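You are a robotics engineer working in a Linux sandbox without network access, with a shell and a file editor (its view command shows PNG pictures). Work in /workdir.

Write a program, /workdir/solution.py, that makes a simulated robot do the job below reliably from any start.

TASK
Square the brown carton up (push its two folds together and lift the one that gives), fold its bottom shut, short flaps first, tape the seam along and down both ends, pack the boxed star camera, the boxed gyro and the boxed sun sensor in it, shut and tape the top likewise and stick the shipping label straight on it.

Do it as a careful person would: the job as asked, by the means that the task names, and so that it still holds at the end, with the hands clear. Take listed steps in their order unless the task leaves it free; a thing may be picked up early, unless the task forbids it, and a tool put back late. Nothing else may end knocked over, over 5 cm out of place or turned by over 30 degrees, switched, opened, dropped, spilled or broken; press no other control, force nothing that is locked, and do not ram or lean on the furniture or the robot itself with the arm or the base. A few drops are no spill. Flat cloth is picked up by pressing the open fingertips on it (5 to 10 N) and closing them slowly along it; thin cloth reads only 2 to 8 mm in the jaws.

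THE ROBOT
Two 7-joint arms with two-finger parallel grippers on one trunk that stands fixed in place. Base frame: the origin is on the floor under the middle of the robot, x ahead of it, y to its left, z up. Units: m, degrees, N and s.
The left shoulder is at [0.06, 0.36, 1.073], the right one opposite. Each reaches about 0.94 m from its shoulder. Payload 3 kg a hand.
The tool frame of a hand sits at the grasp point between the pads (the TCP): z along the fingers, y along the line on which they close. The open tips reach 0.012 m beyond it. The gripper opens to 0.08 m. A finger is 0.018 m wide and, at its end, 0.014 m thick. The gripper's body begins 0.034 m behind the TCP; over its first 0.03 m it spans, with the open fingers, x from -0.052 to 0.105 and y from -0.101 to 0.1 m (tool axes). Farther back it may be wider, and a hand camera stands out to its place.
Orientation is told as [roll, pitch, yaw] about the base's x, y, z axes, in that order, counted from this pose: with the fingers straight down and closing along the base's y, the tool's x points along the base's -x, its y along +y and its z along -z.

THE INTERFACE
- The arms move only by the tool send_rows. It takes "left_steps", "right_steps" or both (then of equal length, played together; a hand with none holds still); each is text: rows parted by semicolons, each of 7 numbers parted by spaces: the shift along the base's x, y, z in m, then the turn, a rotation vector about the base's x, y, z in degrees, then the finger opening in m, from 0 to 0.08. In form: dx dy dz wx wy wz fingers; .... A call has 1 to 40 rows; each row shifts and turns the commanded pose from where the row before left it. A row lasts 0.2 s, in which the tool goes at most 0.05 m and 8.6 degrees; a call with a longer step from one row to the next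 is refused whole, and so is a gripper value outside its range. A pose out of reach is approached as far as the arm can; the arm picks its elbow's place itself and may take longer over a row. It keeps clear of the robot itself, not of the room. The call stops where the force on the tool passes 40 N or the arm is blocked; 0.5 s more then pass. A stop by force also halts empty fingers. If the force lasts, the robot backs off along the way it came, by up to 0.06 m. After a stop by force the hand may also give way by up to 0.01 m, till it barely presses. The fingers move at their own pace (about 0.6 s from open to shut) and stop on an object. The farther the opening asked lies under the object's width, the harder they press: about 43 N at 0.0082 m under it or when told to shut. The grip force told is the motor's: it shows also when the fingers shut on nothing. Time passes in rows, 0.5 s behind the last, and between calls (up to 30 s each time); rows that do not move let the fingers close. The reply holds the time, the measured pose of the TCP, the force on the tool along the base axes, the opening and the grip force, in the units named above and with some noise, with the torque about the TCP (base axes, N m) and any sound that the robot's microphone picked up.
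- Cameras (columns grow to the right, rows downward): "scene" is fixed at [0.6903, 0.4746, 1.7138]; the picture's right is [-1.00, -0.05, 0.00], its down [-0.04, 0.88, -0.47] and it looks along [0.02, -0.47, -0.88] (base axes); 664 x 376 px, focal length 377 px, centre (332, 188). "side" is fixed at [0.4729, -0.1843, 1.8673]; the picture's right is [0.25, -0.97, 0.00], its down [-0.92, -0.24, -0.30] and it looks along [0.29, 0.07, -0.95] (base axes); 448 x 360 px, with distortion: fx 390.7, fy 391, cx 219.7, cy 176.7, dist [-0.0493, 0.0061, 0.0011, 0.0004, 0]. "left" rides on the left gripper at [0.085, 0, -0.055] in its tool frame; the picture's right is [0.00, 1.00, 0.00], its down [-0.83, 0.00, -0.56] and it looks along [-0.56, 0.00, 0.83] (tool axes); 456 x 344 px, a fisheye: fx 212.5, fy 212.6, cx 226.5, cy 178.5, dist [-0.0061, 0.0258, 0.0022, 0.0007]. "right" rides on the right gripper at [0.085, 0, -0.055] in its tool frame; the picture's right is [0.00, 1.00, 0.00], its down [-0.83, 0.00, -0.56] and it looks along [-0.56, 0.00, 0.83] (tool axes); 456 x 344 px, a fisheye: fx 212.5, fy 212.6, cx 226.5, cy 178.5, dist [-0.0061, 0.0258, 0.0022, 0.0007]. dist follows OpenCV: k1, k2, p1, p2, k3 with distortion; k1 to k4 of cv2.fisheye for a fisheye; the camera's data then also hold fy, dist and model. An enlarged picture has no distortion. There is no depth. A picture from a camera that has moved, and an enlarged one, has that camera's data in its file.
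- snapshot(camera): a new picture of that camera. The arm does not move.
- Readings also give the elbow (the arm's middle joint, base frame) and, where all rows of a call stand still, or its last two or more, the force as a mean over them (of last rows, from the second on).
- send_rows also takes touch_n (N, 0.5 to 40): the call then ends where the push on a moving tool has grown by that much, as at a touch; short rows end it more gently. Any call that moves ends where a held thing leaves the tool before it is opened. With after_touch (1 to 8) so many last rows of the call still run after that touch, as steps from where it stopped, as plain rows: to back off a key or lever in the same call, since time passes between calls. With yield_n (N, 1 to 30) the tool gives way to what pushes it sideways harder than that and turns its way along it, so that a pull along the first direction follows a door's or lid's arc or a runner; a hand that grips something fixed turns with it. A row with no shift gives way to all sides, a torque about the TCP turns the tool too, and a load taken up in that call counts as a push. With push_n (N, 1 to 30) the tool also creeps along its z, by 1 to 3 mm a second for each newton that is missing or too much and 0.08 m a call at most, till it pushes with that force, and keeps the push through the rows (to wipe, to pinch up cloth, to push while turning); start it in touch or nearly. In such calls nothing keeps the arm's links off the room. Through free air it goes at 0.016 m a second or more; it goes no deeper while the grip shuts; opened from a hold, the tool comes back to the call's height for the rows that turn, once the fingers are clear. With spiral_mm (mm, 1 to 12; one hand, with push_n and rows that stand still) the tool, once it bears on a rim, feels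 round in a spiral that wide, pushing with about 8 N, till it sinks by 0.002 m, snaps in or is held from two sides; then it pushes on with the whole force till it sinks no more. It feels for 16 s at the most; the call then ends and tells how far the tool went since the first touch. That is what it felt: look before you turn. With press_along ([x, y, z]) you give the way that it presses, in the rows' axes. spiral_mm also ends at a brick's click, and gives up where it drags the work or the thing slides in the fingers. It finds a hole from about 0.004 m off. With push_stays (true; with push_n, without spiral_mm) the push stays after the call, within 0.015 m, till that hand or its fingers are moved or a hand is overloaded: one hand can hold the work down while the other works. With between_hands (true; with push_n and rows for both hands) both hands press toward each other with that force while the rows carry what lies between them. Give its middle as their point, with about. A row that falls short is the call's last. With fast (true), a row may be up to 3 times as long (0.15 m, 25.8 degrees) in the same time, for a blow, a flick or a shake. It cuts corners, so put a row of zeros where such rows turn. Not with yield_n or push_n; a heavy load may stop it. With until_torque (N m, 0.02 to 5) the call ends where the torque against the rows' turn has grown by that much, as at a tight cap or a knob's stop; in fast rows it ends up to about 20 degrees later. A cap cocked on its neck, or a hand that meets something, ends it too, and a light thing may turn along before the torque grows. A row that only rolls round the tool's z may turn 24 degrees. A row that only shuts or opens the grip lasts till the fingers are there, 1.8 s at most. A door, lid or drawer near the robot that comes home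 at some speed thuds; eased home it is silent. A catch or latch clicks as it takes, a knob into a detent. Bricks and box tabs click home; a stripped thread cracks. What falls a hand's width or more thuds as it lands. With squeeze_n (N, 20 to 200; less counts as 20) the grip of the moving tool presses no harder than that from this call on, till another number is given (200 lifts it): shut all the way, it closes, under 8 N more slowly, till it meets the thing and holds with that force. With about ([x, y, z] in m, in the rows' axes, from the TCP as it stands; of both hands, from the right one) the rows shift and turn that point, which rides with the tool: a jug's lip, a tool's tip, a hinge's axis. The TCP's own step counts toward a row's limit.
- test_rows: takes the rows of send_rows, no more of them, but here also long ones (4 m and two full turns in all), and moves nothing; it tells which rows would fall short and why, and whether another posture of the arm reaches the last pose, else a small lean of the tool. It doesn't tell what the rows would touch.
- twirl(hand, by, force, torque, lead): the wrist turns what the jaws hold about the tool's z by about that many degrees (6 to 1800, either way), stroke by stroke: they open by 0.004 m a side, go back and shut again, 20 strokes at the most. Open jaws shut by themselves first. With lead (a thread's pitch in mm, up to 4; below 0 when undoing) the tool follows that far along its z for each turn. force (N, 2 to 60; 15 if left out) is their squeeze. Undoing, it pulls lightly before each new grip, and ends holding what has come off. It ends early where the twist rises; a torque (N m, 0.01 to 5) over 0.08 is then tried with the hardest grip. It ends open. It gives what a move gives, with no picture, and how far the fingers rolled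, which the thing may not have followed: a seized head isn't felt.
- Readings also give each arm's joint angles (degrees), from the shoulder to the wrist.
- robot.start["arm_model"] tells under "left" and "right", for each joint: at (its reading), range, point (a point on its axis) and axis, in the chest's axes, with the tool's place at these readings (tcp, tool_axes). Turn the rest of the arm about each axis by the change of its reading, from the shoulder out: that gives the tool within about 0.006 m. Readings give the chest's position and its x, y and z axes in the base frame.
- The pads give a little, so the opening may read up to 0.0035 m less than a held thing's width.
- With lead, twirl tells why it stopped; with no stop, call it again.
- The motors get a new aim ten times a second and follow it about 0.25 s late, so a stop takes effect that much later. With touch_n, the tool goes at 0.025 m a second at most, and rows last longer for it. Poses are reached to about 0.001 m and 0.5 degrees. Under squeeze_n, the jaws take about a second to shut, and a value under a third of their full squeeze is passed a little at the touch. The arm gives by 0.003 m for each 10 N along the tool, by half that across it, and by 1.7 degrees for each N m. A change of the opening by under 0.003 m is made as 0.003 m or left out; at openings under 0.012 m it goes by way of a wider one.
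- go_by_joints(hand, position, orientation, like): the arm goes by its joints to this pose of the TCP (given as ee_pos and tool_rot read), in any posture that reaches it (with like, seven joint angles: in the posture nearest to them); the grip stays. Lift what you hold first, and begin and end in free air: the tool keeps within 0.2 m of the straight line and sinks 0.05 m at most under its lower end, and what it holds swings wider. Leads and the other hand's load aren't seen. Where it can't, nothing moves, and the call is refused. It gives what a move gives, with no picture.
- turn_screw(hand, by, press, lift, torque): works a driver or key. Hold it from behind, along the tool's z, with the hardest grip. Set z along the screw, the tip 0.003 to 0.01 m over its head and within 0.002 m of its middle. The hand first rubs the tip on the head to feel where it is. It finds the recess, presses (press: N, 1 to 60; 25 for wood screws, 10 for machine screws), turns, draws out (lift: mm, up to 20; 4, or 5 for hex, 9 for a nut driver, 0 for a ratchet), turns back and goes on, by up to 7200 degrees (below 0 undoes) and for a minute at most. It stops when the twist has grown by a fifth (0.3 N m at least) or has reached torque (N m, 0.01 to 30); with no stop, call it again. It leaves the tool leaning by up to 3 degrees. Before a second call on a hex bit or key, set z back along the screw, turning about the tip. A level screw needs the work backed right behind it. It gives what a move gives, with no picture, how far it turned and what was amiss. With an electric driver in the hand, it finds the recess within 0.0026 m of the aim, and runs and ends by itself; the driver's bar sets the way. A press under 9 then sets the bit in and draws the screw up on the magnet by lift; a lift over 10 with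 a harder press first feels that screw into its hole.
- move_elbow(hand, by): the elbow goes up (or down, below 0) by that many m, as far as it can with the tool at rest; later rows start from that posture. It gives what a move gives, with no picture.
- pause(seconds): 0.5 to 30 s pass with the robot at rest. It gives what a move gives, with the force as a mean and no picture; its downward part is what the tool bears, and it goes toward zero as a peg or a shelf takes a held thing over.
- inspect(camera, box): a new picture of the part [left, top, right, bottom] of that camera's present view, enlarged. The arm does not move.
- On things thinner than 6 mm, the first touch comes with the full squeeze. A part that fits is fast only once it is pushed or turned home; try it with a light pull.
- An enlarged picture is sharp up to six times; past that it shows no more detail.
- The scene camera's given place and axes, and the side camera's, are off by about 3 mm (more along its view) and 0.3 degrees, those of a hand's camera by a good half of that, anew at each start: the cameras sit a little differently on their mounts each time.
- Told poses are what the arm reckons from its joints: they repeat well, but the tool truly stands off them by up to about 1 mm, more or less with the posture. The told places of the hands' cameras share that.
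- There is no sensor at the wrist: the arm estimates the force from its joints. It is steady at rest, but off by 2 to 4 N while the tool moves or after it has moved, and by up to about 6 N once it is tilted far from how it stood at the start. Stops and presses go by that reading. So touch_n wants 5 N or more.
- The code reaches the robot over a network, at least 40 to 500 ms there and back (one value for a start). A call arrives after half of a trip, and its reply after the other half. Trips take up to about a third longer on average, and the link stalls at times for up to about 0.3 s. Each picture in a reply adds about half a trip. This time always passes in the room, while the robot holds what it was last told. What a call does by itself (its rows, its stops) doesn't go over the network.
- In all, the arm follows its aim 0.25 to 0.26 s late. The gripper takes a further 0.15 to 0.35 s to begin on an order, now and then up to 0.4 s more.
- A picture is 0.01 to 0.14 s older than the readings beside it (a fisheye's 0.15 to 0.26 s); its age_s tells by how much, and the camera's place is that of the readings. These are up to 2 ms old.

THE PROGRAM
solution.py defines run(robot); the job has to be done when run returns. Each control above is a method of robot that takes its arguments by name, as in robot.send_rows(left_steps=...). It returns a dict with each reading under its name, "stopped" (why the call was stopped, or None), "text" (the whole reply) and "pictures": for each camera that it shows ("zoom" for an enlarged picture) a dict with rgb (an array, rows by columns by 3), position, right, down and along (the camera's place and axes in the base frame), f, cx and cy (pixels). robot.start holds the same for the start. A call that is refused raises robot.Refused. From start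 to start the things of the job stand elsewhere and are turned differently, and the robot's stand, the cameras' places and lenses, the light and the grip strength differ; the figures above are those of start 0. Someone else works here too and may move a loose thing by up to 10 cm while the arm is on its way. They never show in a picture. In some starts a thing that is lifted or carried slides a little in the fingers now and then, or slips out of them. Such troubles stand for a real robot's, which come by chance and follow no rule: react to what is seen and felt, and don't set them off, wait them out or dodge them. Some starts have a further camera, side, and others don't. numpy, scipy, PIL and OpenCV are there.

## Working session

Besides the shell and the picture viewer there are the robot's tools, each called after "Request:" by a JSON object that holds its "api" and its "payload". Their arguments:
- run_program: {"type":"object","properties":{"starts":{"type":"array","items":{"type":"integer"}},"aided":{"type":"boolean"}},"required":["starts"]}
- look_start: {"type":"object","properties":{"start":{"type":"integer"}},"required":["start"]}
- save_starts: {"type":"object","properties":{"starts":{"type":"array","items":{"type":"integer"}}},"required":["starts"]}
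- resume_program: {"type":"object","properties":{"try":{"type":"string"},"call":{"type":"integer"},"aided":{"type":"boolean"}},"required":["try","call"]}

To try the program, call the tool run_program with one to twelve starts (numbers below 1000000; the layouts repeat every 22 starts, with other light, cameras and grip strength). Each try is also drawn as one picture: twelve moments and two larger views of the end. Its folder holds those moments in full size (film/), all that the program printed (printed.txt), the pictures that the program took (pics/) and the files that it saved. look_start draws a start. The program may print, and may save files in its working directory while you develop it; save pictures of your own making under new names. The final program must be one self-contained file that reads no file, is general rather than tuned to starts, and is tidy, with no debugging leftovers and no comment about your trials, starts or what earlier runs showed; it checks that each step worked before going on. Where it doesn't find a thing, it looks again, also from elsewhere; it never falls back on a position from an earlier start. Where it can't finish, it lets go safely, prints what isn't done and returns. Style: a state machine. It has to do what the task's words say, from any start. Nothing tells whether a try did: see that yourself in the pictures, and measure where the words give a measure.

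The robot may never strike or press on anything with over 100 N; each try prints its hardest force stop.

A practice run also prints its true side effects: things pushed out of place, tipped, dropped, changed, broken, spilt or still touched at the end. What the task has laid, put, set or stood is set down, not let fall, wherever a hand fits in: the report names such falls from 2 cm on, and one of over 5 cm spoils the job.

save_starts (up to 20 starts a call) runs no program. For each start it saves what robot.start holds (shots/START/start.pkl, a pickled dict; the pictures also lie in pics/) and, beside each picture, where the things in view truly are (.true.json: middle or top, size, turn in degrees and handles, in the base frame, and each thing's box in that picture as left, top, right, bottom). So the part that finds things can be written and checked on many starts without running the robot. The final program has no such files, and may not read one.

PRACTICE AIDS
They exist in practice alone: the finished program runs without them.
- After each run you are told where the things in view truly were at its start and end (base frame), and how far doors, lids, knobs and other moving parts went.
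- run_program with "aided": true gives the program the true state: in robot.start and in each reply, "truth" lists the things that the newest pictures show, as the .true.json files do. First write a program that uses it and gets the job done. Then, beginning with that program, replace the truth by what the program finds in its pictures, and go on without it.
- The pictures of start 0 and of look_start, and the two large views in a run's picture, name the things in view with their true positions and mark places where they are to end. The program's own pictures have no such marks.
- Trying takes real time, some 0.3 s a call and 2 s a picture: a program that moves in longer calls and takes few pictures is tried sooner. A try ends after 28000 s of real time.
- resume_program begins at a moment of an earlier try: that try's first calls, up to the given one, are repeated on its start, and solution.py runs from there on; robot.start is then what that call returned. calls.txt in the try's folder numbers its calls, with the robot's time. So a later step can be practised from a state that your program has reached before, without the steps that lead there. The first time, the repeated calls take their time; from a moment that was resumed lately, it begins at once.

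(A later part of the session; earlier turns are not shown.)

```bash
cd /workdir && cat src/5_paths.py src/3_things.py
```

```text
# ---------------------------------------------------------------- how the hands work the carton

WORK_X = 0.66
TAPE_X, TAPE_TURN = 0.643, 72
SHUT = 0.0075
FLOOR = TABLE + 0.005
LABEL_OFFSET = 0.03
GUN_GRIP = vec(-0.037, -0.0165, 0.029)
GUN_ROLLER = vec(-0.1795, -0.0335, 0)
TAPE_POSTURE = vec(-47, 54, 59, 88, 61, 52, 90)
PINCH_POSTURE = vec(-20, 50, 30, 100, -125, 50, 20)

Packing = namedtuple("Packing", "long_grip lean overhang across floor")
PACKING = {"gyro": Packing(False, 28, 0.025, 0.013, 0.0), "sun sensor": Packing(True, 28, 0.0, 0.032, 0.0),
           "star camera": Packing(False, 12, 0.008, -0.012, BOXES["gyro"].size[2])}


def touching(point, normal, R, grip, finger=0):
    """Pose in which the fingertips, or only the one on the given side, touch a face at this point."""
    tip = point + normal * (0.009 * abs(normal @ R[:, 0]) + 0.007 * abs(finger * normal @ R[:, 1]))
    return Pose(tip - R @ vec(0, finger * (grip / 2 + 0.007), 0.012), R, grip)


def back_at(point, R, grip, depth=0.012):
    """Pose with the fingers' side that faces away from the camera at the point."""
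    return Pose(point - R @ vec(-0.009, 0, depth), R, grip)


Squaring = namedtuple("Squaring", "opening roll left_tilt right_tilt squeeze lift slid")
SLIDING = [Squaring(2, 0, -22, 22, -0.008, 0, 0), Squaring(2, 0, -22, 22, 0.002, 0, 0), Squaring(2, 0, -22, 22, 0.002, 0, 1),
           Squaring(2, 0, -22, 22, -0.004, 0, 1), Squaring(2, 0, 10, 10, -0.004, 0, 1), Squaring(2, 0, 10, 10, 0.01, 0, 1)]
OPENING = [Squaring(*stage, 1) for stage in (
    (2, 0, 10, 10, 0.01, 0), (10, 0, 10, 10, 0.01, 0), (30, 0, 10, 15, 0.005, 0), (55, 2, 14, 20, 0.002, 0),
    (90, 15, 28, 20, 0, 0.005), (115, 32, 33, 13, 0, 0.01), (134, 48, 36, 3, 0, 0.01))]
EASING = OPENING[-1:] + [Squaring(*stage, 1) for stage in (
    (115, 30, 35, 13, 0, 0.003), (100, 14, 36, 20, 0, 0), (90, 8, 33, 20, 0, 0), (85, 8, 30, 20, -0.02, 0))]


def squaring_step(x, work_y, stage):
    """The hands on the two folds of the carton that lay at x: it slides, opens, and rolls over its right edge."""
    origin, M = placed(x[:3] + (vec(WORK_X, work_y, 0) - x[:3]) * stage.slid)
    left = M[:, 1]
    edge = origin + left * (0.1 * sin(stage.roll) ** 2 - HALF_LENGTH) + UP * (CARD + stage.lift)
    low = edge + 2 * HALF_LENGTH * (left * cos(stage.roll) + UP * sin(stage.roll))
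    rise = stage.opening - stage.roll
    high = edge + 2 * HALF_WIDTH * (UP * sin(rise) - left * cos(rise)) + UP * CARD
    push = unit(high - low) * stage.squeeze
    return {"left": back_at(low + push, leaning(left, -stage.left_tilt), 0.04),
            "right": back_at(high - push, leaning(-left, stage.right_tilt), 0.04, 0.004)}


def squaring_steps(x, work_y, stages, parts=4):
    return [squaring_step(x, work_y, Squaring(*between))
            for a, b in zip(stages, stages[1:]) for between in np.linspace(a, b, parts + 1)[1:]]


Tipping = namedtuple("Tipping", "half start end turn roll height")


def tipping(form, x, work_y):
    """How both hands, pressing on two walls, turn the carton that is in this form a quarter away from the robot."""
    if form == "lying":
        ring = tube_ring(x)
        return Tipping(HALF_LENGTH + CARD, ring.mean(0), vec(WORK_X, work_y, TABLE + 0.1255), x[2], 35, TABLE + 0.16)
    if form == "bottom":
        return Tipping(HALF_WIDTH + CARD, placed(x, TABLE + 0.126)[0], vec(WORK_X + 0.01, work_y, TABLE + 0.1135),
                       x[2] - 90, 30, TABLE + 0.185)
    origin, M = placed(x, TABLE + 0.1135)
    return Tipping(HALF_WIDTH + CARD, origin - M[:, 0] * 0.025, vec(WORK_X + 0.01, work_y, TABLE + 0.079), x[2], 35,
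                   TABLE + 0.175)


def tipping_step(tip, share, gap, height=None, lift=0.0):
    middle = tip.start + (tip.end - tip.start) * share
    middle[2] = (height or middle[2]) + lift
    M = rot_z(tip.turn * (1 - share)) @ rot_y(90 * share - tip.roll)
    return {hand: back_at(middle + M[:, 1] * side * (tip.half + gap), M @ leaning(LEFT * side, -45), 0.03)
            for hand, side in SIDE.items()}


def short_flap_step(rim, M, angle, radius, tilt, gap=0.0):
    """Each hand's inner finger on the outside of a short flap that leans in by the angle."""
    step = {}
    for hand, side in SIDE.items():
        out = M[:, 1] * side
        normal = out * cos(angle) + UP * sin(angle)
        point = rim + out * HALF_LENGTH + (UP * cos(angle) - out * sin(angle)) * radius + normal * (CARD + gap)
        step[hand] = touching(point, normal, axes_from(-UP * cos(tilt) - out * sin(tilt), M[:, 1]), OPEN, -side)
    return step


def long_flap_step(rim, M, angle, radius, tilt, gap=0.0, inside=False):
    """Each hand's fingertips on the outside or the inside of a long flap that leans in by the angle."""
    step = {}
    for hand, side in SIDE.items():
        out = M[:, 0] * side
        normal = (out * cos(angle) + UP * sin(angle)) * (-1 if inside else 1)
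        point = rim + UP * 0.004 + out * HALF_WIDTH + (UP * cos(angle) - out * sin(angle)) * radius
        point += normal * (gap if inside else gap + CARD)
        step[hand] = touching(point, normal, leaning(out, -tilt), 0.06 if inside else OPEN)
    return step


def flap_pinch(rim, turn, short, angle, grip, back=0.0):
    """The fingers astride the middle of the short flap on the seam's positive end, or of the negative long flap."""
    out = rot_z(turn) @ (LEFT if short else -AHEAD)
    hinge = rim + (out * HALF_LENGTH if short else out * HALF_WIDTH + UP * 0.004)
    along, normal = UP * cos(angle) - out * sin(angle), out * cos(angle) + UP * sin(angle)
    return Pose(hinge + normal * CARD / 2 + along * (0.065 + back), axes_from(-along, -normal if short else normal), grip)


def gun_grip(x, grip):
    origin, M = placed(x)
    return Pose(origin + M @ GUN_GRIP, leaning(-M[:, 0]), grip)


def taping_pose(top, M, along, up, angle):
    """The gun's roller at this place on the seam's plane, with the gun's nose swung forward by the angle."""
    nose, side = M[:, 1] * sin(angle) - UP * cos(angle), -M[:, 1] * cos(angle) - UP * sin(angle)
    R = np.column_stack([-nose, side, np.cross(-nose, side)])
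    return Pose(top + M[:, 1] * along + UP * up - R @ GUN_ROLLER, R, 0.0)


def box_grip(name, x, toward, lean, overhang, grip):
    """The fingers on a box's sides near its top, with its middle behind them by the overhang."""
    return Pose(placed(x, x[3] + BOXES[name].size[2] - 0.006)[0] + toward * overhang, leaning(toward, lean), grip)


class BoxGrip(namedtuple("BoxGrip", "hand turn lean overhang roll")):
    """A way to hold a box: the hand's turn against the box's length, its lean, and its place along the box.

    A hand that comes rolled toward one finger reaches farther; the box then settles between the pads.
    """

    def width(self, name):
        return BOXES[name].size[0 if self.turn % 180 else 1]

    def pose(self, name, x):
        return box_grip(name, x, rot_z(x[2] + self.turn)[:, 0], self.lean, self.overhang, min(self.width(name) + 0.022, OPEN))

    def way(self, name, x):
        """The poses on the way down to the box. Where it barely fits, one finger goes first and nudges it."""
        pose = self.pose(name, x)
        if pose.grip - self.width(name) > 0.008:
            return [shifted(rolled(pose, self.roll), UP * up) for up in (0.045, 0)]
        across = pose.R[:, 1]
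        first = shifted(rolled(pose, 11), UP * 0.018 - across * 0.003)
        return [shifted(first, UP * 0.03 - across * 0.005), shifted(first, across * -0.005), shifted(first, across * 0.005),
                shifted(pose, UP * 0.01 + across * 0.005), shifted(pose, across * 0.0025)]

    def unease(self, name):
        return abs(self.lean) / 30 + abs(self.overhang) * 40 + abs(self.roll) / 7 + 3 * (self.width(name) > 0.072)


def rolled(pose, angle):
    """The pose tipped so that the finger on the positive side is the higher one."""
    return Pose(pose.p, Rotation.from_rotvec(np.cross(pose.R[:, 1], UP) * angle, degrees=True).as_matrix() @ pose.R, pose.grip)


def packing_grips(name):
    way = PACKING[name]
    return [BoxGrip(hand, turn + 90 * way.long_grip, way.lean, way.overhang, 0) for hand in HANDS for turn in (0, 180)]


def moving_grips(name):
    length, width, _ = BOXES[name].size
    spans = {0: length, 180: length, **({90: width, 270: width} if length < OPEN else {})}
    return [BoxGrip(hand, turn, lean, side * (span / 2 - 0.012), roll) for hand in HANDS for turn, span in spans.items()
            for lean in range(-50, 51, 10) for side in (-1, 0, 1) for roll in ((0,) if turn % 180 or lean else (0, -15, 15))]


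def pinching(tip, ahead, pitch, swing, grip):
    """The fingers one above the other with their tips at this place, in a plane that slopes down ahead by the pitch."""
    R = axes_from(ahead * cos(pitch) - UP * sin(pitch), UP) @ rot_y(swing)
    return Pose(tip - R[:, 2] * 0.012, R, grip)


def slipped(pose, slip):
    """Where the hand would be, had it gone along with a thing that slipped by (x, z, turn) between its pads."""
    return Pose(pose.p + pose.R @ vec(slip[0], 0, slip[1]), pose.R @ rot_y(slip[2]), pose.grip)


def making_up_for(pose, slip):
    R = pose.R @ rot_y(-slip[2])
    return Pose(pose.p - R @ vec(slip[0], 0, slip[1]), R, pose.grip)


def low_points(steps):
    points = hand_points([pose for step in steps for pose in step.values()])
    return points[points[:, 2] < TABLE + 0.11]


def tipping_room(form, x):
    tip = tipping(form, x, x[1])
    return np.vstack([low_points([tipping_step(tip, share, gap) for share in (0, 1) for gap in (0, 0.02)]), turning_room(x)])


def squaring_room(work_y):
    """Points that the hands and the carton pass close over the table while it is squared up at this place."""
    x = vec(WORK_X, work_y, 0, 2)
    return np.vstack([low_points(squaring_steps(x, work_y, SLIDING[2:] + OPENING + EASING, 1)), skin(tube_blocks(x)),
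                      tipping_room("lying", x + (0, 0, 0, 80))])


def packing_room(pack_y):
    return tipping_room("on end", vec(WORK_X, pack_y, 0))


def turning_room(x):
    return np.vstack([placed(x)[0] + CIRCLE * radius + UP * 0.03 for radius in (0.03, 0.06, 0.09, 0.12, 0.145)])


def sliding_room(x, work_y):
    carton = [tube_blocks(x + (vec(WORK_X, work_y, 0, x[3]) - x) * share)[0] for share in (0, 0.5)]
    return np.vstack([low_points(squaring_steps(x, work_y, SLIDING[:3], 3) + [squaring_step(x, work_y, SLIDING[0])]),
                      skin(carton)])


# ---------------------------------------------------------------- the things on the table

Box = namedtuple("Box", "colour size")
BOXES = {"gyro": Box("blue", vec(0.075, 0.052, 0.04)), "sun sensor": Box("yellow", vec(0.07, 0.045, 0.032)),
         "star camera": Box("green", vec(0.095, 0.052, 0.042))}
HALF_LENGTH, HALF_WIDTH, CARD, FLAP = 0.11, 0.075, 0.0035, 0.075
HALF_TUBE = 0.1265
RIM = {"bottom": TABLE + 0.1735, "top": TABLE + 0.0995}
FEEDER_TOP = TABLE + 0.075
GUN_HUB = vec(0.036, 0.0085, 0)
LOOSE_THINGS = ("tape gun", "label feeder", *BOXES)
CIRCLE = np.array([vec(cos(a), sin(a), 0) for a in range(0, 360, 15)])


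def placed(x, height=TABLE):
    """Origin and axes of a thing whose parameters begin with x, y and turn."""
    return vec(x[0], x[1], height), rot_z(x[2])


def box_blocks(name, x):
    size = BOXES[name].size
    return [block(*placed(x, x[3]), size * (-0.5, -0.5, 0), size * (0.5, 0.5, 1))]


def box_shape(name, x):
    return [(BOXES[name].colour, corners(box_blocks(name, x)[0]))]


def gun_blocks(x):
    return [block(*placed(x), (-0.153, -0.028, 0.013), (-0.026, -0.006, 0.045)),
            block(*placed(x), (-0.002, -0.046, 0), (0.074, 0.063, 0.056)),
            block(*placed(x), (-0.018, -0.03, 0), (0.09, 0.047, 0.056)),
            block(*placed(x), (-0.04, -0.063, 0), (0.154, -0.005, 0.056))]


def gun_shape(x):
    origin, M = placed(x)
    hub = origin + M @ GUN_HUB
    roll = np.vstack([hub + CIRCLE * 0.054 + UP * z for z in (0.005, 0.053)])
    return [("red", corners(gun_blocks(x)[0])), (None, roll), ("red", hub + CIRCLE * 0.037 + UP * 0.056)]


def label_parts(origin, M, colour=None):
    """The label, with its barcode end toward -x of these axes."""
    return [(colour, corners(block(origin, M, (-0.057, -0.038, 0), (0.057, 0.038, 0)))),
            ("red", corners(block(origin, M, (-0.0115, -0.0335, 0), (0.0045, 0.0335, 0))))]


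def feeder_blocks(x):
    return [block(*placed(x), (-0.03, -0.06, 0), (0.085, 0.06, 0.074)),
            block(*placed(x), (-0.057, -0.038, 0.07), (0, 0.038, 0.075))]


def feeder_shape(x):
    return [("dark", corners(feeder_blocks(x)[0]))] + label_parts(*placed(x, FEEDER_TOP))


def leaflet_plane(x):
    origin, M = placed(x, TABLE + 0.133)
    return origin, M @ rot_y(36)


def leaflet_blocks(x):
    return [block(*leaflet_plane(x), (-0.005, -0.21, -0.165), (0.01, 0.21, 0.165))]


def leaflet_shape(x):
    return [("card", corners(block(*leaflet_plane(x), (0, low, -0.148), (0, high, -0.078))))
            for low, high in ((0.06, 0.145), (-0.153, -0.052))]


def tube_ring(x):
    """The four folds of the carton lying on a long wall (middle x[:2]), opened from flat by the angle x[3]."""
    origin, M = placed(x)
    half = M[:, 1] * (HALF_LENGTH + CARD * sin(x[3]))
    rise = 2 * HALF_WIDTH * (UP * sin(x[3]) - M[:, 1] * cos(x[3])) + UP * 2 * CARD
    return np.array([origin - half, origin + half, origin + half + rise, origin - half + rise])


def tube_shape(x):
    ring, along = tube_ring(x), rot_z(x[2])[:, 0] * HALF_TUBE
    return [("card", np.vstack([ring[[i - 1, i]] + along, ring[[i - 1, i]] - along])) for i in range(4)]


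def tube_blocks(x):
    origin, M = placed(x)
    ring = (tube_ring(x) - origin) @ M
    return [block(origin, M, ring.min(0) - (HALF_TUBE, 0, 0), ring.max(0) + (HALF_TUBE, 0, 0))]


def on_end_blocks(x):
    """The carton standing on a short wall (walls' middle x[:2]), its open end toward -x of its axes."""
    return [block(*placed(x), (-HALF_TUBE, -HALF_WIDTH - CARD, 0), (0.058, HALF_WIDTH + CARD, 2 * (HALF_LENGTH + CARD)))]


def on_end_shape(x):
    return [("card", corners(on_end_blocks(x)[0]))]


def standing_shape(end, x):
    """The carton with this end up. x: middle, turn, shear, and how far the short and the long flaps lean in.

    The seam runs along y of its axes; of each pair of flaps, the one on the positive side comes first.
    """
    rim, M = placed(x, RIM[end])
    seam, across = M[:, 1], rot_z(x[2] + x[3])[:, 0]
    ring = np.array([i * (HALF_LENGTH + CARD) * seam + j * (HALF_WIDTH + CARD) * across for i in (-1, 1) for j in (-1, 1)])
    parts = [np.vstack([ring + rim + UP * CARD, ring + placed(x)[0]])]
    for lean, side in zip(x[4:6], (1, -1)):
        edge = rim + side * (HALF_LENGTH + CARD / 2) * seam + np.outer((-1, 1), across * HALF_WIDTH)
        parts.append(np.vstack([edge, edge + FLAP * (UP * cos(lean) - side * seam * sin(lean))]))
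    for lean, side in zip(x[6:8], (1, -1)):
        edge = rim + UP * CARD + side * (HALF_WIDTH + CARD / 2) * across + np.outer((-1, 1), seam * HALF_LENGTH)
        parts.append(np.vstack([edge, edge + FLAP * (UP * cos(lean) - side * M[:, 0] * sin(lean))]))
    return [("card", points) for points in parts]


def standing_blocks(end, x):
    origin, M = placed(x)
    parts = [(points - origin) @ M for _, points in standing_shape(end, x)]
    return [block(origin, M, points.min(0), points.max(0)) for points in parts]


Model = namedtuple("Model", "shape blocks steps")
MODELS = {"tape gun": Model(gun_shape, gun_blocks, (0.01, 0.01, 6)),
          "label feeder": Model(feeder_shape, feeder_blocks, (0.008, 0.008, 8)),
          "leaflet": Model(leaflet_shape, leaflet_blocks, (0.01, 0.02, 5)),
          **{name: Model(partial(box_shape, name), partial(box_blocks, name), (0.01, 0.01, 15, 0)) for name in BOXES},
          "flat": Model(tube_shape, tube_blocks, (0.015, 0.015, 6, 0)),
          "lying": Model(tube_shape, tube_blocks, (0.01, 0.01, 4, 8)),
          "on end": Model(on_end_shape, on_end_blocks, (0.01, 0.01, 4)),
          **{end: Model(partial(standing_shape, end), partial(standing_blocks, end), (0.008, 0.008, 4, 2, 12, 12, 12, 12))
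             for end in RIM}}


def first_guesses(name, pictures, hidden):
    """For each place where the thing's colour shows, some parameters to start a fit from."""
    def spots(colour, height, *areas):
        return distinct([spot for p in pictures for spot in p.spots(colour, height, *areas, hidden=hidden)[:3]])

    if name in BOXES:
        colour, size = BOXES[name]
        return [[(*spot, turn, TABLE) for turn in (0, 45, 90, 135)] for spot in spots(colour, size[2] * 0.8, 6e-4)]
    if name == "tape gun":
        return [[(*(spot - rot_z(turn)[:2] @ GUN_HUB), turn) for turn in range(-180, 180, 30)]
                for spot in spots("red", 0.05, 2.5e-3)]
    if name == "label feeder":
        return [[(*spot, turn) for turn in range(-180, 180, 45)] for spot in spots("red", FEEDER_TOP - TABLE, 3e-4, 2e-3)]
    if name == "leaflet":
        return [[(*(spot + (0.067, side)), 0)] for spot in spots("card", 0.04, 2e-3, 0.012) for side in (0.1, -0.1)]
    return [[(*(spot + 0.075 * rot_z(turn)[:2, 1]), turn, 2) for turn in (0, -30, 30)] for spot in spots("card", 0.01, 0.03)]


def find(name, pictures, hidden=(), decoys=(), near=None):
    """Parameters of the thing, or of the carton in this form, from a fit near a place or anywhere; None if unseen."""
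    groups = first_guesses(name, pictures, hidden) if near is None else [near]
    fits = [fit(pictures, MODELS[name].shape, guesses, MODELS[name].steps, hidden, decoys) for guesses in groups]
    if name == "leaflet":
        return best_fit([f for f in fits if f.x[0] > 0.9 and abs(f.x[2]) < 40], 0.5, 0.2)
    return best_fit(fits, 0.7 if name in LOOSE_THINGS else 0.9)


def distinct(spots, apart=0.04):
    kept = []
    for spot in spots:
        if all(np.linalg.norm(spot - other) > apart for other in kept):
            kept.append(spot)
    return kept


def best_fit(fits, match, seen=0.4):
    """Parameters of the best of the fits that explain the pictures well enough, or None."""
    good = [f for f in fits if f.match > match and f.seen > seen]
    return max(good, key=lambda f: f.match * f.seen).x if good else None


def taped_shares(pictures, top, M):
    """How much of the far end, the seam and the near end looks warmer than the card beside it, as tape does."""
    across, seam = M[:, 0], M[:, 1]
    ends = [(top + seam * side * (HALF_LENGTH + CARD) - np.outer(np.linspace(0.01, 0.04, 12), UP), seam * side)
            for side in (-1, 1)]
    shares = []
    for line, normal in (ends[0], (top + np.outer(np.linspace(-0.1, 0.1, 40), seam), UP), ends[1]):
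        taped = np.zeros(len(line), bool)
        for p in pictures:
            if unit(p.eye - line[0]) @ normal > 0.2:
                warmth = p.sample(p.maps["warmth"], line + across * vec(-0.055, 0.055, -0.01, 0.01)[:, None, None])
                taped |= warmth[2:].min(0) > warmth[:2].mean(0) + 0.06
        shares.append(taped.mean())
    return shares
```

```bash
cd /workdir && cat tail.py cfg.py build.sh; ls runs/045_start0 runs/045_start0/pics | head -80; wc runs/045_start*/log.txt
```

```text
# ================================================================ development tail (not in the final program)
import sys, os, pickle, time, traceback
np.set_printoptions(precision=4, suppress=True, linewidth=220, legacy='1.25')
exec(open('/workdir/cfg.py').read())
class Tap:
    def __init__(s, robot): s._r = robot; s.start = robot.start; s.Refused = robot.Refused; s.n = 0; s.t = robot.start.get('t', 0); s.truth = {}; s.note(robot.start)
    def note(s, r):
        if r.get('truth'): s.truth = {t['name']: t for t in r['truth']}
    def __getattr__(s, name):
        fn = getattr(s._r, name)
        def call(**k):
            fr = sys._getframe(1)
            while fr.f_back and not isinstance(fr.f_locals.get('self'), Job): fr = fr.f_back
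            try: r = fn(**k)
            except Exception as e:
                print(f'  REFUSED {name}: {str(e)[:300]}'); raise
            s.n += 1; s.t = r.get('t', s.t); s.note(r)
            line = f'  [{s.n} {s.t:.0f}s] {fr.f_code.co_name}:{fr.f_lineno} {name[:4]}'
            if 'left_ee_pos' in r:
                for h in HANDS:
                    if h + '_steps' in k or k.get('hand') == h:
                        line += f" | {h[0].upper()} {np.array(r[h+'_ee_pos'])} F{np.round(r[h+'_force']).astype(int)} g{r[h+'_grip_width']} q{np.round(r[h+'_joint angles']).astype(int)}"
                ex = [l for l in r['text'].split('\n') if l and not l.startswith(('t:', 'left_', 'right_', 'chest', 'left joints allow', 'right joints allow', 'hardest press', 'stops so far'))]
                if ex: line += '\n      TEXT ' + ' / '.join(ex)[:400]
                if any(w in fr.f_code.co_name for w in WATCH): line += '\n      ' + s.brief()
            else: line += ' ' + str(k.get('camera'))
            print(' '.join(line.split(' ')).replace('   ', ' ').replace('  ', ' '), flush=True)
            return r
        return call
    def brief(s, keys=None):
        out = []
        for n, t in s.truth.items():
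            if keys and not any(k in n for k in keys): continue
            if 'now' in t:
                if 'back wall' in n or 'right wall' in n: continue
                w = n.split()[2:]; out.append(f"{w[0][0]}{w[1][0]}={t['now']}" if n.startswith('brown') else f"{n}={t['now']}")
            elif keys or n == 'brown carton': out.append(f"{n.replace('boxed ', '')} {t.get('centre', t.get('top'))} y{t.get('yaw')} t{t.get('tilt')}")
        return 'truth: ' + ' '.join(out)
_find, _fit = find, fit
def fit(*a, **k):
    f = _fit(*a, **k); FITS.append(f); return f
FITS = []
def find(name, *a, **k):
    del FITS[:]; x = _find(name, *a, **k)
    key = {'tape gun': ('gun',), 'label feeder': ('label',), 'leaflet': ('leaflet',)}.get(name, (name,) if name in BOXES else ('brown',))
    print(f'    find {name}: {x} fits', [(round(f.match, 2), round(f.seen, 2)) + (() if x is not None else (f.x.round(3).tolist(),)) for f in FITS], TAP.brief(key)); return x
_slip = Job.slip
def slip(self):
    del FITS[:]
    try: x = _slip(self)
    finally: print('    slip', self.grasp.name, FITS[-1] if FITS else None, TAP.brief((self.grasp.name,)))
    return x
Job.slip = slip
def run(robot):
    global TAP
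    so = sys.stdout; sys.stdout = open('log.txt', 'w'); w0 = time.time(); summary = []
    try:
        TAP = Tap(robot)
        if 'arm_model' not in robot.start or robot.start.get('t', 0) > 1:
            n, job = pickle.load(open('/workdir/runs/' + RESUME, 'rb')); job.body.robot = TAP; TAP.n = n
            for k, v in Job(type('R', (), {'start': pickle.load(open('/workdir/shots/0/start.pkl', 'rb'))})).__dict__.items(): job.__dict__.setdefault(k, v)
        else: job = Job(TAP)
        while job.state != 'done':
            job.body.robot = None; pickle.dump((TAP.n, job), open(f'state_{TAP.n}.pkl', 'wb')); job.body.robot = TAP
            state = job.state; print(f'STATE {state} call {TAP.n} t={TAP.t:.0f} wall={time.time()-w0:.0f}', flush=True)
            if hook(job): break
            job.step()
        so.write(f'last state {state} t={TAP.t:.0f}\n')
    except Exception:
        traceback.print_exc(file=sys.stdout); so.write(traceback.format_exc()[-500:])
    finally:
        sys.stdout.close(); sys.stdout = so
        so.write(''.join(l for l in open('log.txt') if not l.startswith((' ', 'STATE', 'Trace')))[:500])
RESUME=None
WATCH=('square_up','tip_over','fold_','spread','drag')
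def hook(job): return job.state=='tip_on_end'
#!/bin/bash
cd /workdir && cat src/[0-9]*.py > job.py && cat job.py tail.py > devjob.py
cat > solution.py <<'F'
import sys, shutil
sys.path.insert(0, '/workdir')
shutil.copy('/workdir/devjob.py', 'devjob_copy.txt')
from devjob import run
F
runs/045_start0:
calls.txt
devjob_copy.txt
film
film.png
log.txt
pics
printed.txt
solution.py
state_0.pkl
state_17.pkl
state_3.pkl
state_31.pkl
state_44.pkl
state_59.pkl
state_69.pkl
state_77.pkl
state_87.pkl
state_95.pkl

runs/045_start0/pics:
000_left.json
000_left.png
000_right.json
000_right.png
000_scene.json
000_scene.png
000_side.json
000_side.png
002_left.json
002_left.png
003_right.json
003_right.png
007_left.json
007_left.png
012_left.json
012_left.png
016_left.json
016_left.png
024_left.json
024_left.png
029_left.json
029_left.png
033_left.json
033_left.png
041_right.json
041_right.png
046_right.json
046_right.png
049_right.json
049_right.png
057_left.json
057_left.png
058_right.json
058_right.png
073_left.json
073_left.png
074_right.json
074_right.png
086_left.json
086_left.png
087_right.json
087_right.png
096_left.json
096_left.png
097_right.json
097_right.png
108_left.json
108_left.png
109_right.json
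109_right.png
118_left.json
118_left.png
119_right.json
119_right.png
122_right.json
122_right.png
126_right.json
126_right.png
131_right.json
  185  3974 20829 runs/045_start0/log.txt
  179  4118 21467 runs/045_start1/log.txt
   25   425  2355 runs/045_start17/log.txt
   29   521  2923 runs/045_start4/log.txt
  418  9038 47574 total
```

```bash
cd /workdir && cut -c1-250 runs/045_start0/log.txt | grep -v "snap " | sed -n 1,200p | awk 'NR<=75 || NR>125'
```

```text
STATE survey call 0 t=0 wall=0
 [1 2s] travel:1094 send | L [0.6701 0.2703 1.0996] F[0 1 0] g0.08 q[ 5 11 4 100 -1 69 9] | R [ 0.67 -0.2205 1.0998] F[0 0 1] g0.08 q[13 13 0 98 0 70 13]
    find tape gun: [ 0.7631 -0.3494 -5.625 ] fits [(0.4, 0.48), (0.92, 0.82)] truth: red tape gun [0.76, -0.35, 0.769] y-7.0 t0
    find label feeder: [ 0.8433  0.3265 23.75  ] fits [(0.86, 0.73)] truth: shipping label [0.844, 0.329, 0.815] y-66.0 t0 label feeder [0.868, 0.339, 0.777] y-66.0 t0
    find gyro: [ 0.6107  0.3206 -5.625   0.74  ] fits [(0.91, 0.88)] truth: gyro [0.612, 0.324, 0.76] y-6.0 t0
    find sun sensor: [ 0.6019  0.2213 90.7031  0.74  ] fits [(0.95, 0.92)] truth: sun sensor [0.602, 0.224, 0.756] y-90.0 t0
    find star camera: [  0.8048  -0.557  154.6875   0.74  ] fits [(0.94, 0.9)] truth: star camera [0.8, -0.554, 0.761] y-23.0 t0
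    find flat: [ 0.7475  0.0079 -2.25    2.    ] fits [(0.98, 0.95)] truth: brown carton inside [0.701, 0.011, 0.818] y-93.0 tNone bb=0.0 bt=0.0 lb=0.0 lw=2.0 fb=0.0
    find leaflet: [  1.0773  -0.098  -10.3125] fits [(0.64, 0.38), (0.35, 0.34), (0.34, 0.59), (0.67, 0.5)] truth: 
STATE make_room call 3 t=2 wall=6
 [4 8s] travel:1094 send | R [ 0.55 -0.4202 1.0994] F[0 1 1] g0.08 q[ 2 -11 -9 126 -2 64 -6]
 [5 10s] travel:1094 send | L [0.6101 0.3209 0.8644] F[-1 0 1] g0.0739 q[ 2 19 2 127 -1 34 -1]
    find gyro: [ 0.6113  0.322  -5.625   0.74  ] fits [(0.96, 0.9)] truth: gyro [0.612, 0.324, 0.76] y-6.0 t0
 [7 12s] take:1163 send | L [0.6111 0.3219 0.8196] F[-2 0 2] g0.0739 q[ 2 25 2 126 -2 29 -1]
 [8 13s] take:1164 send | L [0.611 0.3217 0.7752] F[-2 0 2] g0.0739 q[ 2 31 2 125 -2 24 0]
 [9 15s] take:1165 send | L [0.6109 0.3216 0.7747] F[0 0 1] g0.0517 q[ 2 31 2 125 -2 24 0]
    slip gyro Fit(x=array([-0.0015,  0.0021, -3.125 ]), match=0.9477165017401878, seen=0.7888599595615869) truth: gyro [0.612, 0.322, 0.76] y-6.0 t0
 [11 17s] take:1173 send | L [0.6109 0.3217 0.7991] F[ 0 2 -1] g0.0517 q[ 2 28 2 126 -2 26 0]
 [12 18s] travel:1094 send | L [0.5799 0.3747 0.7996] F[ 0 -1 -2] g0.0517 q[ -2 24 0 132 0 23 -2]
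    slip gyro Fit(x=array([-0.0015,  0.0021, -1.125 ]), match=0.9521512865634965, seen=0.7849803489993478) truth: gyro [0.581, 0.375, 0.785] y0.0 t0
 [14 20s] set_down:1191 send | L [0.58 0.3747 0.7871] F[0 3 0] g0.0517 q[ -2 26 0 133 0 19 -2]
 [15 22s] set_down:1192 send | L [0.5797 0.3748 0.7761] F[0 3 2] g0.0517 q[ -2 28 0 133 0 18 -2]
 TEXT stopped in row 1 (left hand): the force on the tool changed by as much as was asked; the commanded pose now lies on the row's line, as far along as the tool got
 [16 23s] set_down:1195 send | L [0.5798 0.3748 0.7761] F[0 2 3] g0.0737 q[ -2 28 0 133 0 18 -2]
 [17 25s] put_on_table:1203 send | L [0.5797 0.3752 0.866 ] F[0 1 0] g0.0737 q[ -2 14 0 135 0 29 -2]
STATE make_room call 17 t=25 wall=33
 [18 27s] travel:1094 send | R [ 0.55 -0.42 1.0998] F[0 0 2] g0.08 q[ 2 -11 -9 126 -2 64 -6]
 [19 29s] travel:1094 send | L [0.6022 0.2214 0.8556] F[0 2 1] g0.0796 q[ 10 21 4 126 -3 33 17]
    find sun sensor: [ 0.6014  0.2217 91.1719  0.74  ] fits [(0.94, 0.89)] truth: sun sensor [0.602, 0.224, 0.756] y-90.0 t0
 [21 30s] take:1163 send | L [0.602 0.2215 0.8117] F[1 1 0] g0.0796 q[ 11 27 3 125 -3 28 18]
 [22 32s] take:1164 send | L [0.6019 0.2219 0.7666] F[-1 1 2] g0.0796 q[ 11 33 3 123 -4 24 18]
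 [23 34s] take:1165 send | L [0.6009 0.2218 0.7663] F[1 2 2] g0.0695 q[ 11 33 3 123 -4 24 18]
    slip sun sensor Fit(x=array([-0.0058,  0.004 ,  8.9375]), match=0.9849252928529849, seen=0.7978531987460511) truth: sun sensor [0.602, 0.222, 0.756] y-89.0 t0
 [25 36s] take:1173 send | L [0.6011 0.2217 0.7912] F[ 0 1 -1] g0.0695 q[ 11 30 3 124 -4 26 18]
 [26 39s] travel:1094 send | L [0.6999 0.4802 0.7914] F[1 1 0] g0.0695 q[ -8 41 -2 103 3 36 -12]
    slip sun sensor Fit(x=array([-0.0053,  0.004 ,  6.4375]), match=0.9798410894805263, seen=0.8026294455073326) truth: sun sensor [0.701, 0.48, 0.781] y-90.0 t0
 [28 41s] set_down:1191 send | L [0.7001 0.4803 0.7782] F[-1 0 0] g0.0695 q[ -8 43 -2 100 2 39 -12]
 [29 42s] set_down:1192 send | L [0.7001 0.4802 0.7672] F[1 2 1] g0.0695 q[ -8 44 -2 100 2 38 -12]
 TEXT stopped in row 1 (left hand): the force on the tool changed by as much as was asked; the commanded pose now lies on the row's line, as far along as the tool got
 [30 44s] set_down:1195 send | L [0.7002 0.4802 0.7672] F[0 0 0] g0.0796 q[ -8 45 -2 100 2 38 -12]
 [31 46s] put_on_table:1203 send | L [0.6998 0.4795 0.8564] F[0 0 0] g0.0796 q[ -8 34 -3 102 2 46 -11]
STATE make_room call 31 t=46 wall=66
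 [32 48s] travel:1094 send | R [ 0.7448 -0.3622 0.9287] F[-1 -3 1] g0.05 q[ 5 32 -6 94 4 54 3]
    find tape gun: [ 0.7643 -0.3491 -6.375 ] fits [(0.98, 0.86)] truth: red tape gun [0.76, -0.35, 0.769] y-7.0 t0
 [34 50s] take:1163 send | R [ 0.726 -0.3621 0.814 ] F[1 1 0] g0.05 q[ 4 40 -5 99 5 40 3]
 [35 52s] take:1164 send | R [ 0.7262 -0.3616 0.7698] F[ 1 -1 0] g0.05 q[ 4 46 -5 98 5 37 3]
 [36 54s] take:1165 send | R [ 0.7259 -0.3617 0.7696] F[-1 -1 1] g0.0219 q[ 4 46 -4 98 5 37 3]
    slip tape gun Fit(x=array([-0.0074,  0.0004,  0.    ]), match=0.9679699678151281, seen=0.8793180698829421) truth: red tape gun [0.76, -0.348, 0.769] y-6.0 t0
 [38 56s] take:1173 send | R [ 0.7254 -0.361 0.794 ] F[ 0 0 -6] g0.0219 q[ 4 43 -5 99 5 39 3]
 [39 57s] travel:1094 send | R [ 0.733 -0.3967 0.7943] F[ 2 0 -3] g0.0219 q[ 0 44 -4 97 4 39 -5]
    slip tape gun Fit(x=array([-0.0128,  0.002 , -0.125 ]), match=0.9701097855739669, seen=0.8775537929317444) truth: red tape gun [0.765, -0.379, 0.794] y0.0 t0
 [41 58s] set_down:1191 send | R [ 0.7272 -0.397 0.7832] F[ 0 -1 -3] g0.0219 q[ 0 44 -4 98 4 38 -5]
 [42 60s] set_down:1192 send | R [ 0.728 -0.3974 0.7696] F[ 0 -1 -3] g0.0219 q[ 0 46 -4 97 4 37 -5]
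 TEXT stopped in row 1 (right hand): the force on the tool changed by as much as was asked; the commanded pose now lies on the row's line, as far along as the tool got
 [43 62s] set_down:1195 send | R [ 0.7278 -0.3964 0.7694] F[0 1 0] g0.05 q[ 0 46 -3 97 4 37 -5]
 [44 63s] put_on_table:1203 send | R [ 0.7277 -0.3967 0.8591] F[ 0 -2 -1] g0.05 q[ 0 36 -4 99 3 45 -5]
STATE make_room call 44 t=63 wall=97
STATE square_up call 44 t=63 wall=97
 [45 67s] travel:1094 send | L [0.7519 0.1291 0.8978] F[-3 2 1] g0.0395 q[ 18 50 9 69 -28 73 -57] | R [ 0.7363 -0.2661 0.8987] F[-1 -2 0] g0.0399 q[ 10 38 4 89 -27 62 -61]
    find flat: [ 0.7452  0.0098 -2.8125  2.    ] fits [(0.96, 0.42)] truth: brown carton [0.746, 0.009, 0.742] y-93.0 t0 brown carton inside [0.701, 0.011, 0.818] y-93.0 tNone lw=2.0 lt=0.0 lb=0.0 rt=-0.0 rb=-0.0 bt=0.0 bb=0.0
 [48 70s] square_up:1381 send | L [0.7514 0.1301 0.7701] F[1 2 0] g0.0395 q[ 18 61 7 67 -30 63 -54] | R [ 0.7333 -0.2647 0.7715] F[-1 -1 1] g0.0399 q[ 10 51 2 87 -30 52 -55]
 truth: brown carton [0.746, 0.009, 0.742] y-93.0 t0 lw=2.0 lt=0.0 lb=0.0 rb=-0.0 rt=-0.0 ft=0.0 fb=0.0
 [49 72s] square_up:1382 send | L [0.7517 0.1233 0.7577] F[-2 5 1] g0.0397 q[ 19 64 7 64 -30 64 -54] | R [ 0.7344 -0.2574 0.7594] F[ 0 -7 2] g0.0399 q[ 11 53 2 85 -30 52 -54]
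 truth: brown carton [0.747, 0.009, 0.742] y-93.0 t0 lw=2.0 lt=0.0 lb=0.0 rb=-0.0 rt=-0.0 ft=0.0 fb=0.0
 [50 76s] square_up:1383 send | L [0.6605 0.1441 0.7538] F[-1 -1 5] g0.0397 q[ -6 47 24 106 -17 28 -64] | R [ 0.6595 -0.2509 0.7577] F[ 0 -1 1] g0.0399 q[ 4 41 8 109 -27 35 -58]
 truth: brown carton [0.662, 0.02, 0.742] y-90.0 t0 lw=2.0 rb=-0.0 lb=0.0 rt=-0.0 lt=0.0 bb=0.0 bt=0.0 fb=0.0
 [51 77s] square_up:1385 send | L [0.6615 0.14 0.7536] F[-1 18 3] g0.0397 q[ -5 47 24 106 -17 28 -64] | R [ 0.6603 -0.2476 0.7568] F[ -2 -18 2] g0.0399 q[ 4 41 8 108 -27 36 -57]
 truth: brown carton [0.663, 0.02, 0.742] y-90.0 t0 lw=2.0 rb=-0.0 lb=0.0 rt=-0.0 lt=0.0 bb=0.0 bt=0.0 fb=0.0
 [52 86s] square_up:1388 send | L [0.6599 0.1349 0.8998] F[-2 3 2] g0.0395 q[-36 43 55 114 1 32 -82] | R [ 0.6597 -0.07 0.912 ] F[ 1 -3 4] g0.0399 q[ 14 33 15 95 -18 57 -52]
 truth: brown carton [0.661, 0.042, 0.818] y-90.0 t44 lw=123.1 lb=0.0 lt=0.0 rb=-0.0 rt=-0.0 bb=0.0 bt=0.0 fb=0.0
 [53 88s] square_up:1388 send | L [0.6601 0.1263 0.9211] F[ 0 4 -1] g0.0397 q[-38 42 57 114 2 33 -82] | R [ 0.6602 -0.0526 0.9129] F[ 1 -3 3] g0.0399 q[ 13 34 18 96 -15 54 -54]
 truth: brown carton [0.662, 0.046, 0.829] y-90.0 t53 lw=134.4 lb=0.0 lt=0.0 rb=-0.0 bb=0.0 rt=-0.0 bt=0.0 fb=0.0
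 [54 92s] square_up:1389 send | L [0.66 0.1618 0.7722] F[-1 0 2] g0.0395 q[-28 53 42 111 -5 24 -84] | R [ 0.6598 -0.1456 0.9081] F[-1 0 0] g0.0399 q[ 15 31 10 99 -26 62 -51]
 truth: brown carton [0.662, 0.025, 0.742] y-90.0 t0 lw=78.6 lb=0.0 lt=0.0 rb=-0.0 rt=-0.0 fb=0.0 bb=0.0 ft=0.2
 [55 94s] square_up:1390 send | L [0.6603 0.1868 0.8116] F[0 1 2] g0.0395 q[-33 48 46 114 -4 28 -86] | R [ 0.6595 -0.1704 0.9481] F[ 2 -1 1] g0.0399 q[ 13 26 10 101 -25 64 -54]
 truth: brown carton [0.619, -0.102, 0.866] y-18.0 t90 fb=-1.5 bb=0.0 lb=93.1 rb=89.9 lw=87.4 ft=0.7 bt=0.1 lt=0.0
 [90 175s] fold_long_flaps:1458 send | L [0.6583 0.0063 0.9338] F[ 1 5 10] g0.08 q[ 15 35 9 94 42 58 -112] | R [ 0.6353 -0.0564 0.9335] F[-1 -2 8] g0.08 q[ 6 22 22 118 60 23 -100]
 truth: brown carton [0.62, -0.097, 0.866] y-19.0 t90 fb=90.4 bb=90.3 lb=93.0 rb=90.5 lw=87.4 ft=0.7 bt=0.4 lt=0.0
 [91 176s] fold_long_flaps:1458 send | L [0.6583 0.0063 0.9338] F[ 1 5 10] g0.08 q[ 15 35 9 94 42 58 -112] | R [ 0.6353 -0.0564 0.9335] F[-1 -2 8] g0.08 q[ 6 22 22 118 60 23 -100]
 truth: brown carton [0.62, -0.097, 0.866] y-19.0 t90 fb=90.4 bb=90.3 lb=93.0 rb=90.5 lw=87.4 ft=0.7 bt=0.4 lt=0.0
 [92 178s] fold_long_flaps:1459 send | L [0.6666 0.0343 0.9724] F[0 0 1] g0.08 q[ 13 32 8 93 41 62 -111] | R [ 0.6249 -0.0839 0.9722] F[ 0 0 -1] g0.08 q[ 4 15 21 122 59 28 -98]
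 truth: brown carton [0.619, -0.097, 0.866] y-19.0 t90 fb=52.2 bb=52.1 lb=93.0 rb=90.2 lw=87.4 ft=0.7 bt=0.4 lt=0.0
 [93 180s] travel:1094 send | L [0.5594 0.1885 1.1395] F[0 0 2] g0.08 q[ 16 -9 1 120 8 63 -55] | R [ 0.5594 -0.2377 1.1392] F[ 0 -2 0] g0.08 q[ -1 -11 12 122 11 64 -62]
    find bottom: [ 0.6449 -0.02   68.      1.0625 81.9375 81.9375 52.75   60.8125] fits [(0.97, 0.9)] truth: brown carton [0.619, -0.097, 0.866] y-19.0 t90 brown carton inside [0.644, -0.024, 0.911] y-19.0 tNone fb=52.2 bb=52.1 lb=93.0 lw=87.4 rb=90.
STATE tape call 95 t=180 wall=270
 [96 184s] travel:1094 send | R [ 0.7525 -0.3947 0.9274] F[-1 1 1] g0.05 q[-4 34 1 91 0 55 -3]
    find tape gun: [ 0.7645 -0.3778  0.5625] fits [(0.98, 0.83)] truth: red tape gun [0.761, -0.379, 0.769] y0.0 t0
 [98 186s] take:1163 send | R [ 0.7272 -0.3927 0.8145] F[0 0 0] g0.05 q[-4 41 1 99 -1 41 -3]
 [99 188s] take:1164 send | R [ 0.7268 -0.3928 0.7682] F[0 1 0] g0.05 q[-4 46 1 97 -1 37 -3]
 [100 189s] take:1165 send | R [ 0.7268 -0.3923 0.7685] F[1 0 1] g0.0219 q[-3 46 1 98 -1 37 -3]
    slip tape gun Fit(x=array([-0.0142, -0.0001, -0.0625]), match=0.9735406629842073, seen=0.8762590270513713) truth: red tape gun [0.761, -0.375, 0.769] y0.0 t0
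 [102 191s] take:1173 send | R [ 0.7266 -0.3926 0.7932] F[-1 2 -4] g0.0219 q[-3 43 1 98 -1 39 -3]
 [103 196s] travel:1094 send | L [0.5703 0.0111 1.0547] F[-1 2 3] g0.0401 q[ 20 3 14 128 -18 21 27] | R [ 0.7919 -0.2385 1.1583] F[-3 3 -6] g0.0219 q[-22 27 23 94 92 68 88]
 [104 198s] tape:1479 go_b | R [ 0.7919 -0.2413 1.1589] F[-2 1 -8] g0.0219 q[-51 43 64 95 68 49 92]
    slip tape gun Fit(x=array([-0.0046, -0.0003,  0.3125]), match=0.9594926636502004, seen=0.8627907197712206) truth: red tape gun [0.79, -0.241, 1.121] y158.0 t90
 [106 200s] tape:1486 send | L [0.5694 0.011 0.9952] F[ 1 -1 4] g0.0401 q[ 22 9 11 130 -29 14 36]
 [107 202s] tape:1487 send | L [0.5696 0.0105 0.9396] F[ 2 2 12] g0.0399 q[ 27 16 4 129 -42 8 48]
 [108 203s] tape:1488 send | L [0.5696 0.0102 0.9338] F[-1 -1 12] g0.0397 q[ 28 16 3 129 -43 7 49]
 [109 205s] tape:1489 send | L [0.5699 0.0107 0.9336] F[-2 0 11] g0.0397 q[ 28 16 3 129 -43 7 49] | R [ 0.8796 -0.1149 1.0012] F[-3 4 -6] g0.0219 q[-21 69 53 66 61 42 88]
 [110 207s] tape:1490 send | L [0.57 0.0106 0.9365] F[-1 3 7] g0.0403 q[ 28 16 3 129 -43 7 49] | R [ 0.8731 -0.1126 1.001 ] F[-1 2 -7] g0.0219 q[-22 68 54 68 62 42 87]
 TEXT stopped in row 1 (right hand): the force on the tool changed by as much as was asked; the commanded pose now lies on the row's line, as far along as the tool got
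 [111 208s] tape:1494 send | L [0.5697 0.0099 0.9333] F[-4 2 16] g0.0399 q[ 28 17 2 129 -43 7 50] | R [ 0.8715 -0.1117 1.0019] F[ 0 -1 -7] g0.0219 q[-22 68 54 69 62 41 86]
 [112 211s] tape:1495 send | L [0.5696 0.0099 0.9333] F[-4 2 16] g0.0399 q[ 28 17 2 129 -43 7 50] | R [ 0.8708 -0.1115 1.0479] F[ 2 0 -9] g0.0219 q[-23 63 55 70 63 41 89]
 TEXT heard: rip
 [113 214s] tape:1496 send | L [0.5675 0.0104 0.9333] F[-9 4 17] g0.0399 q[ 28 16 2 129 -43 7 50] | R [ 0.8391 -0.1016 1.077 ] F[20 -6 19] g0.0228 q[-28 58 60 80 68 36 79]
 TEXT heard: rip
 [114 216s] tape:1497 send | L [0.5673 0.0103 0.9337] F[-3 0 7] g0.0401 q[ 28 16 2 129 -43 8 50] | R [ 0.8078 -0.0873 1.0898] F[-1 4 -5] g0.0219 q[-33 55 64 88 72 33 68]
 TEXT stopped in row 5 (right hand): the force on the tool passed its limit at 41 N (the readings are from after the stop); the commanded pose is now the measured one
tape: stopped in row 5 (right hand): the force on the tool passed its limit at 41 N (the readings are from after the stop); the commanded pose is now the measured one
```

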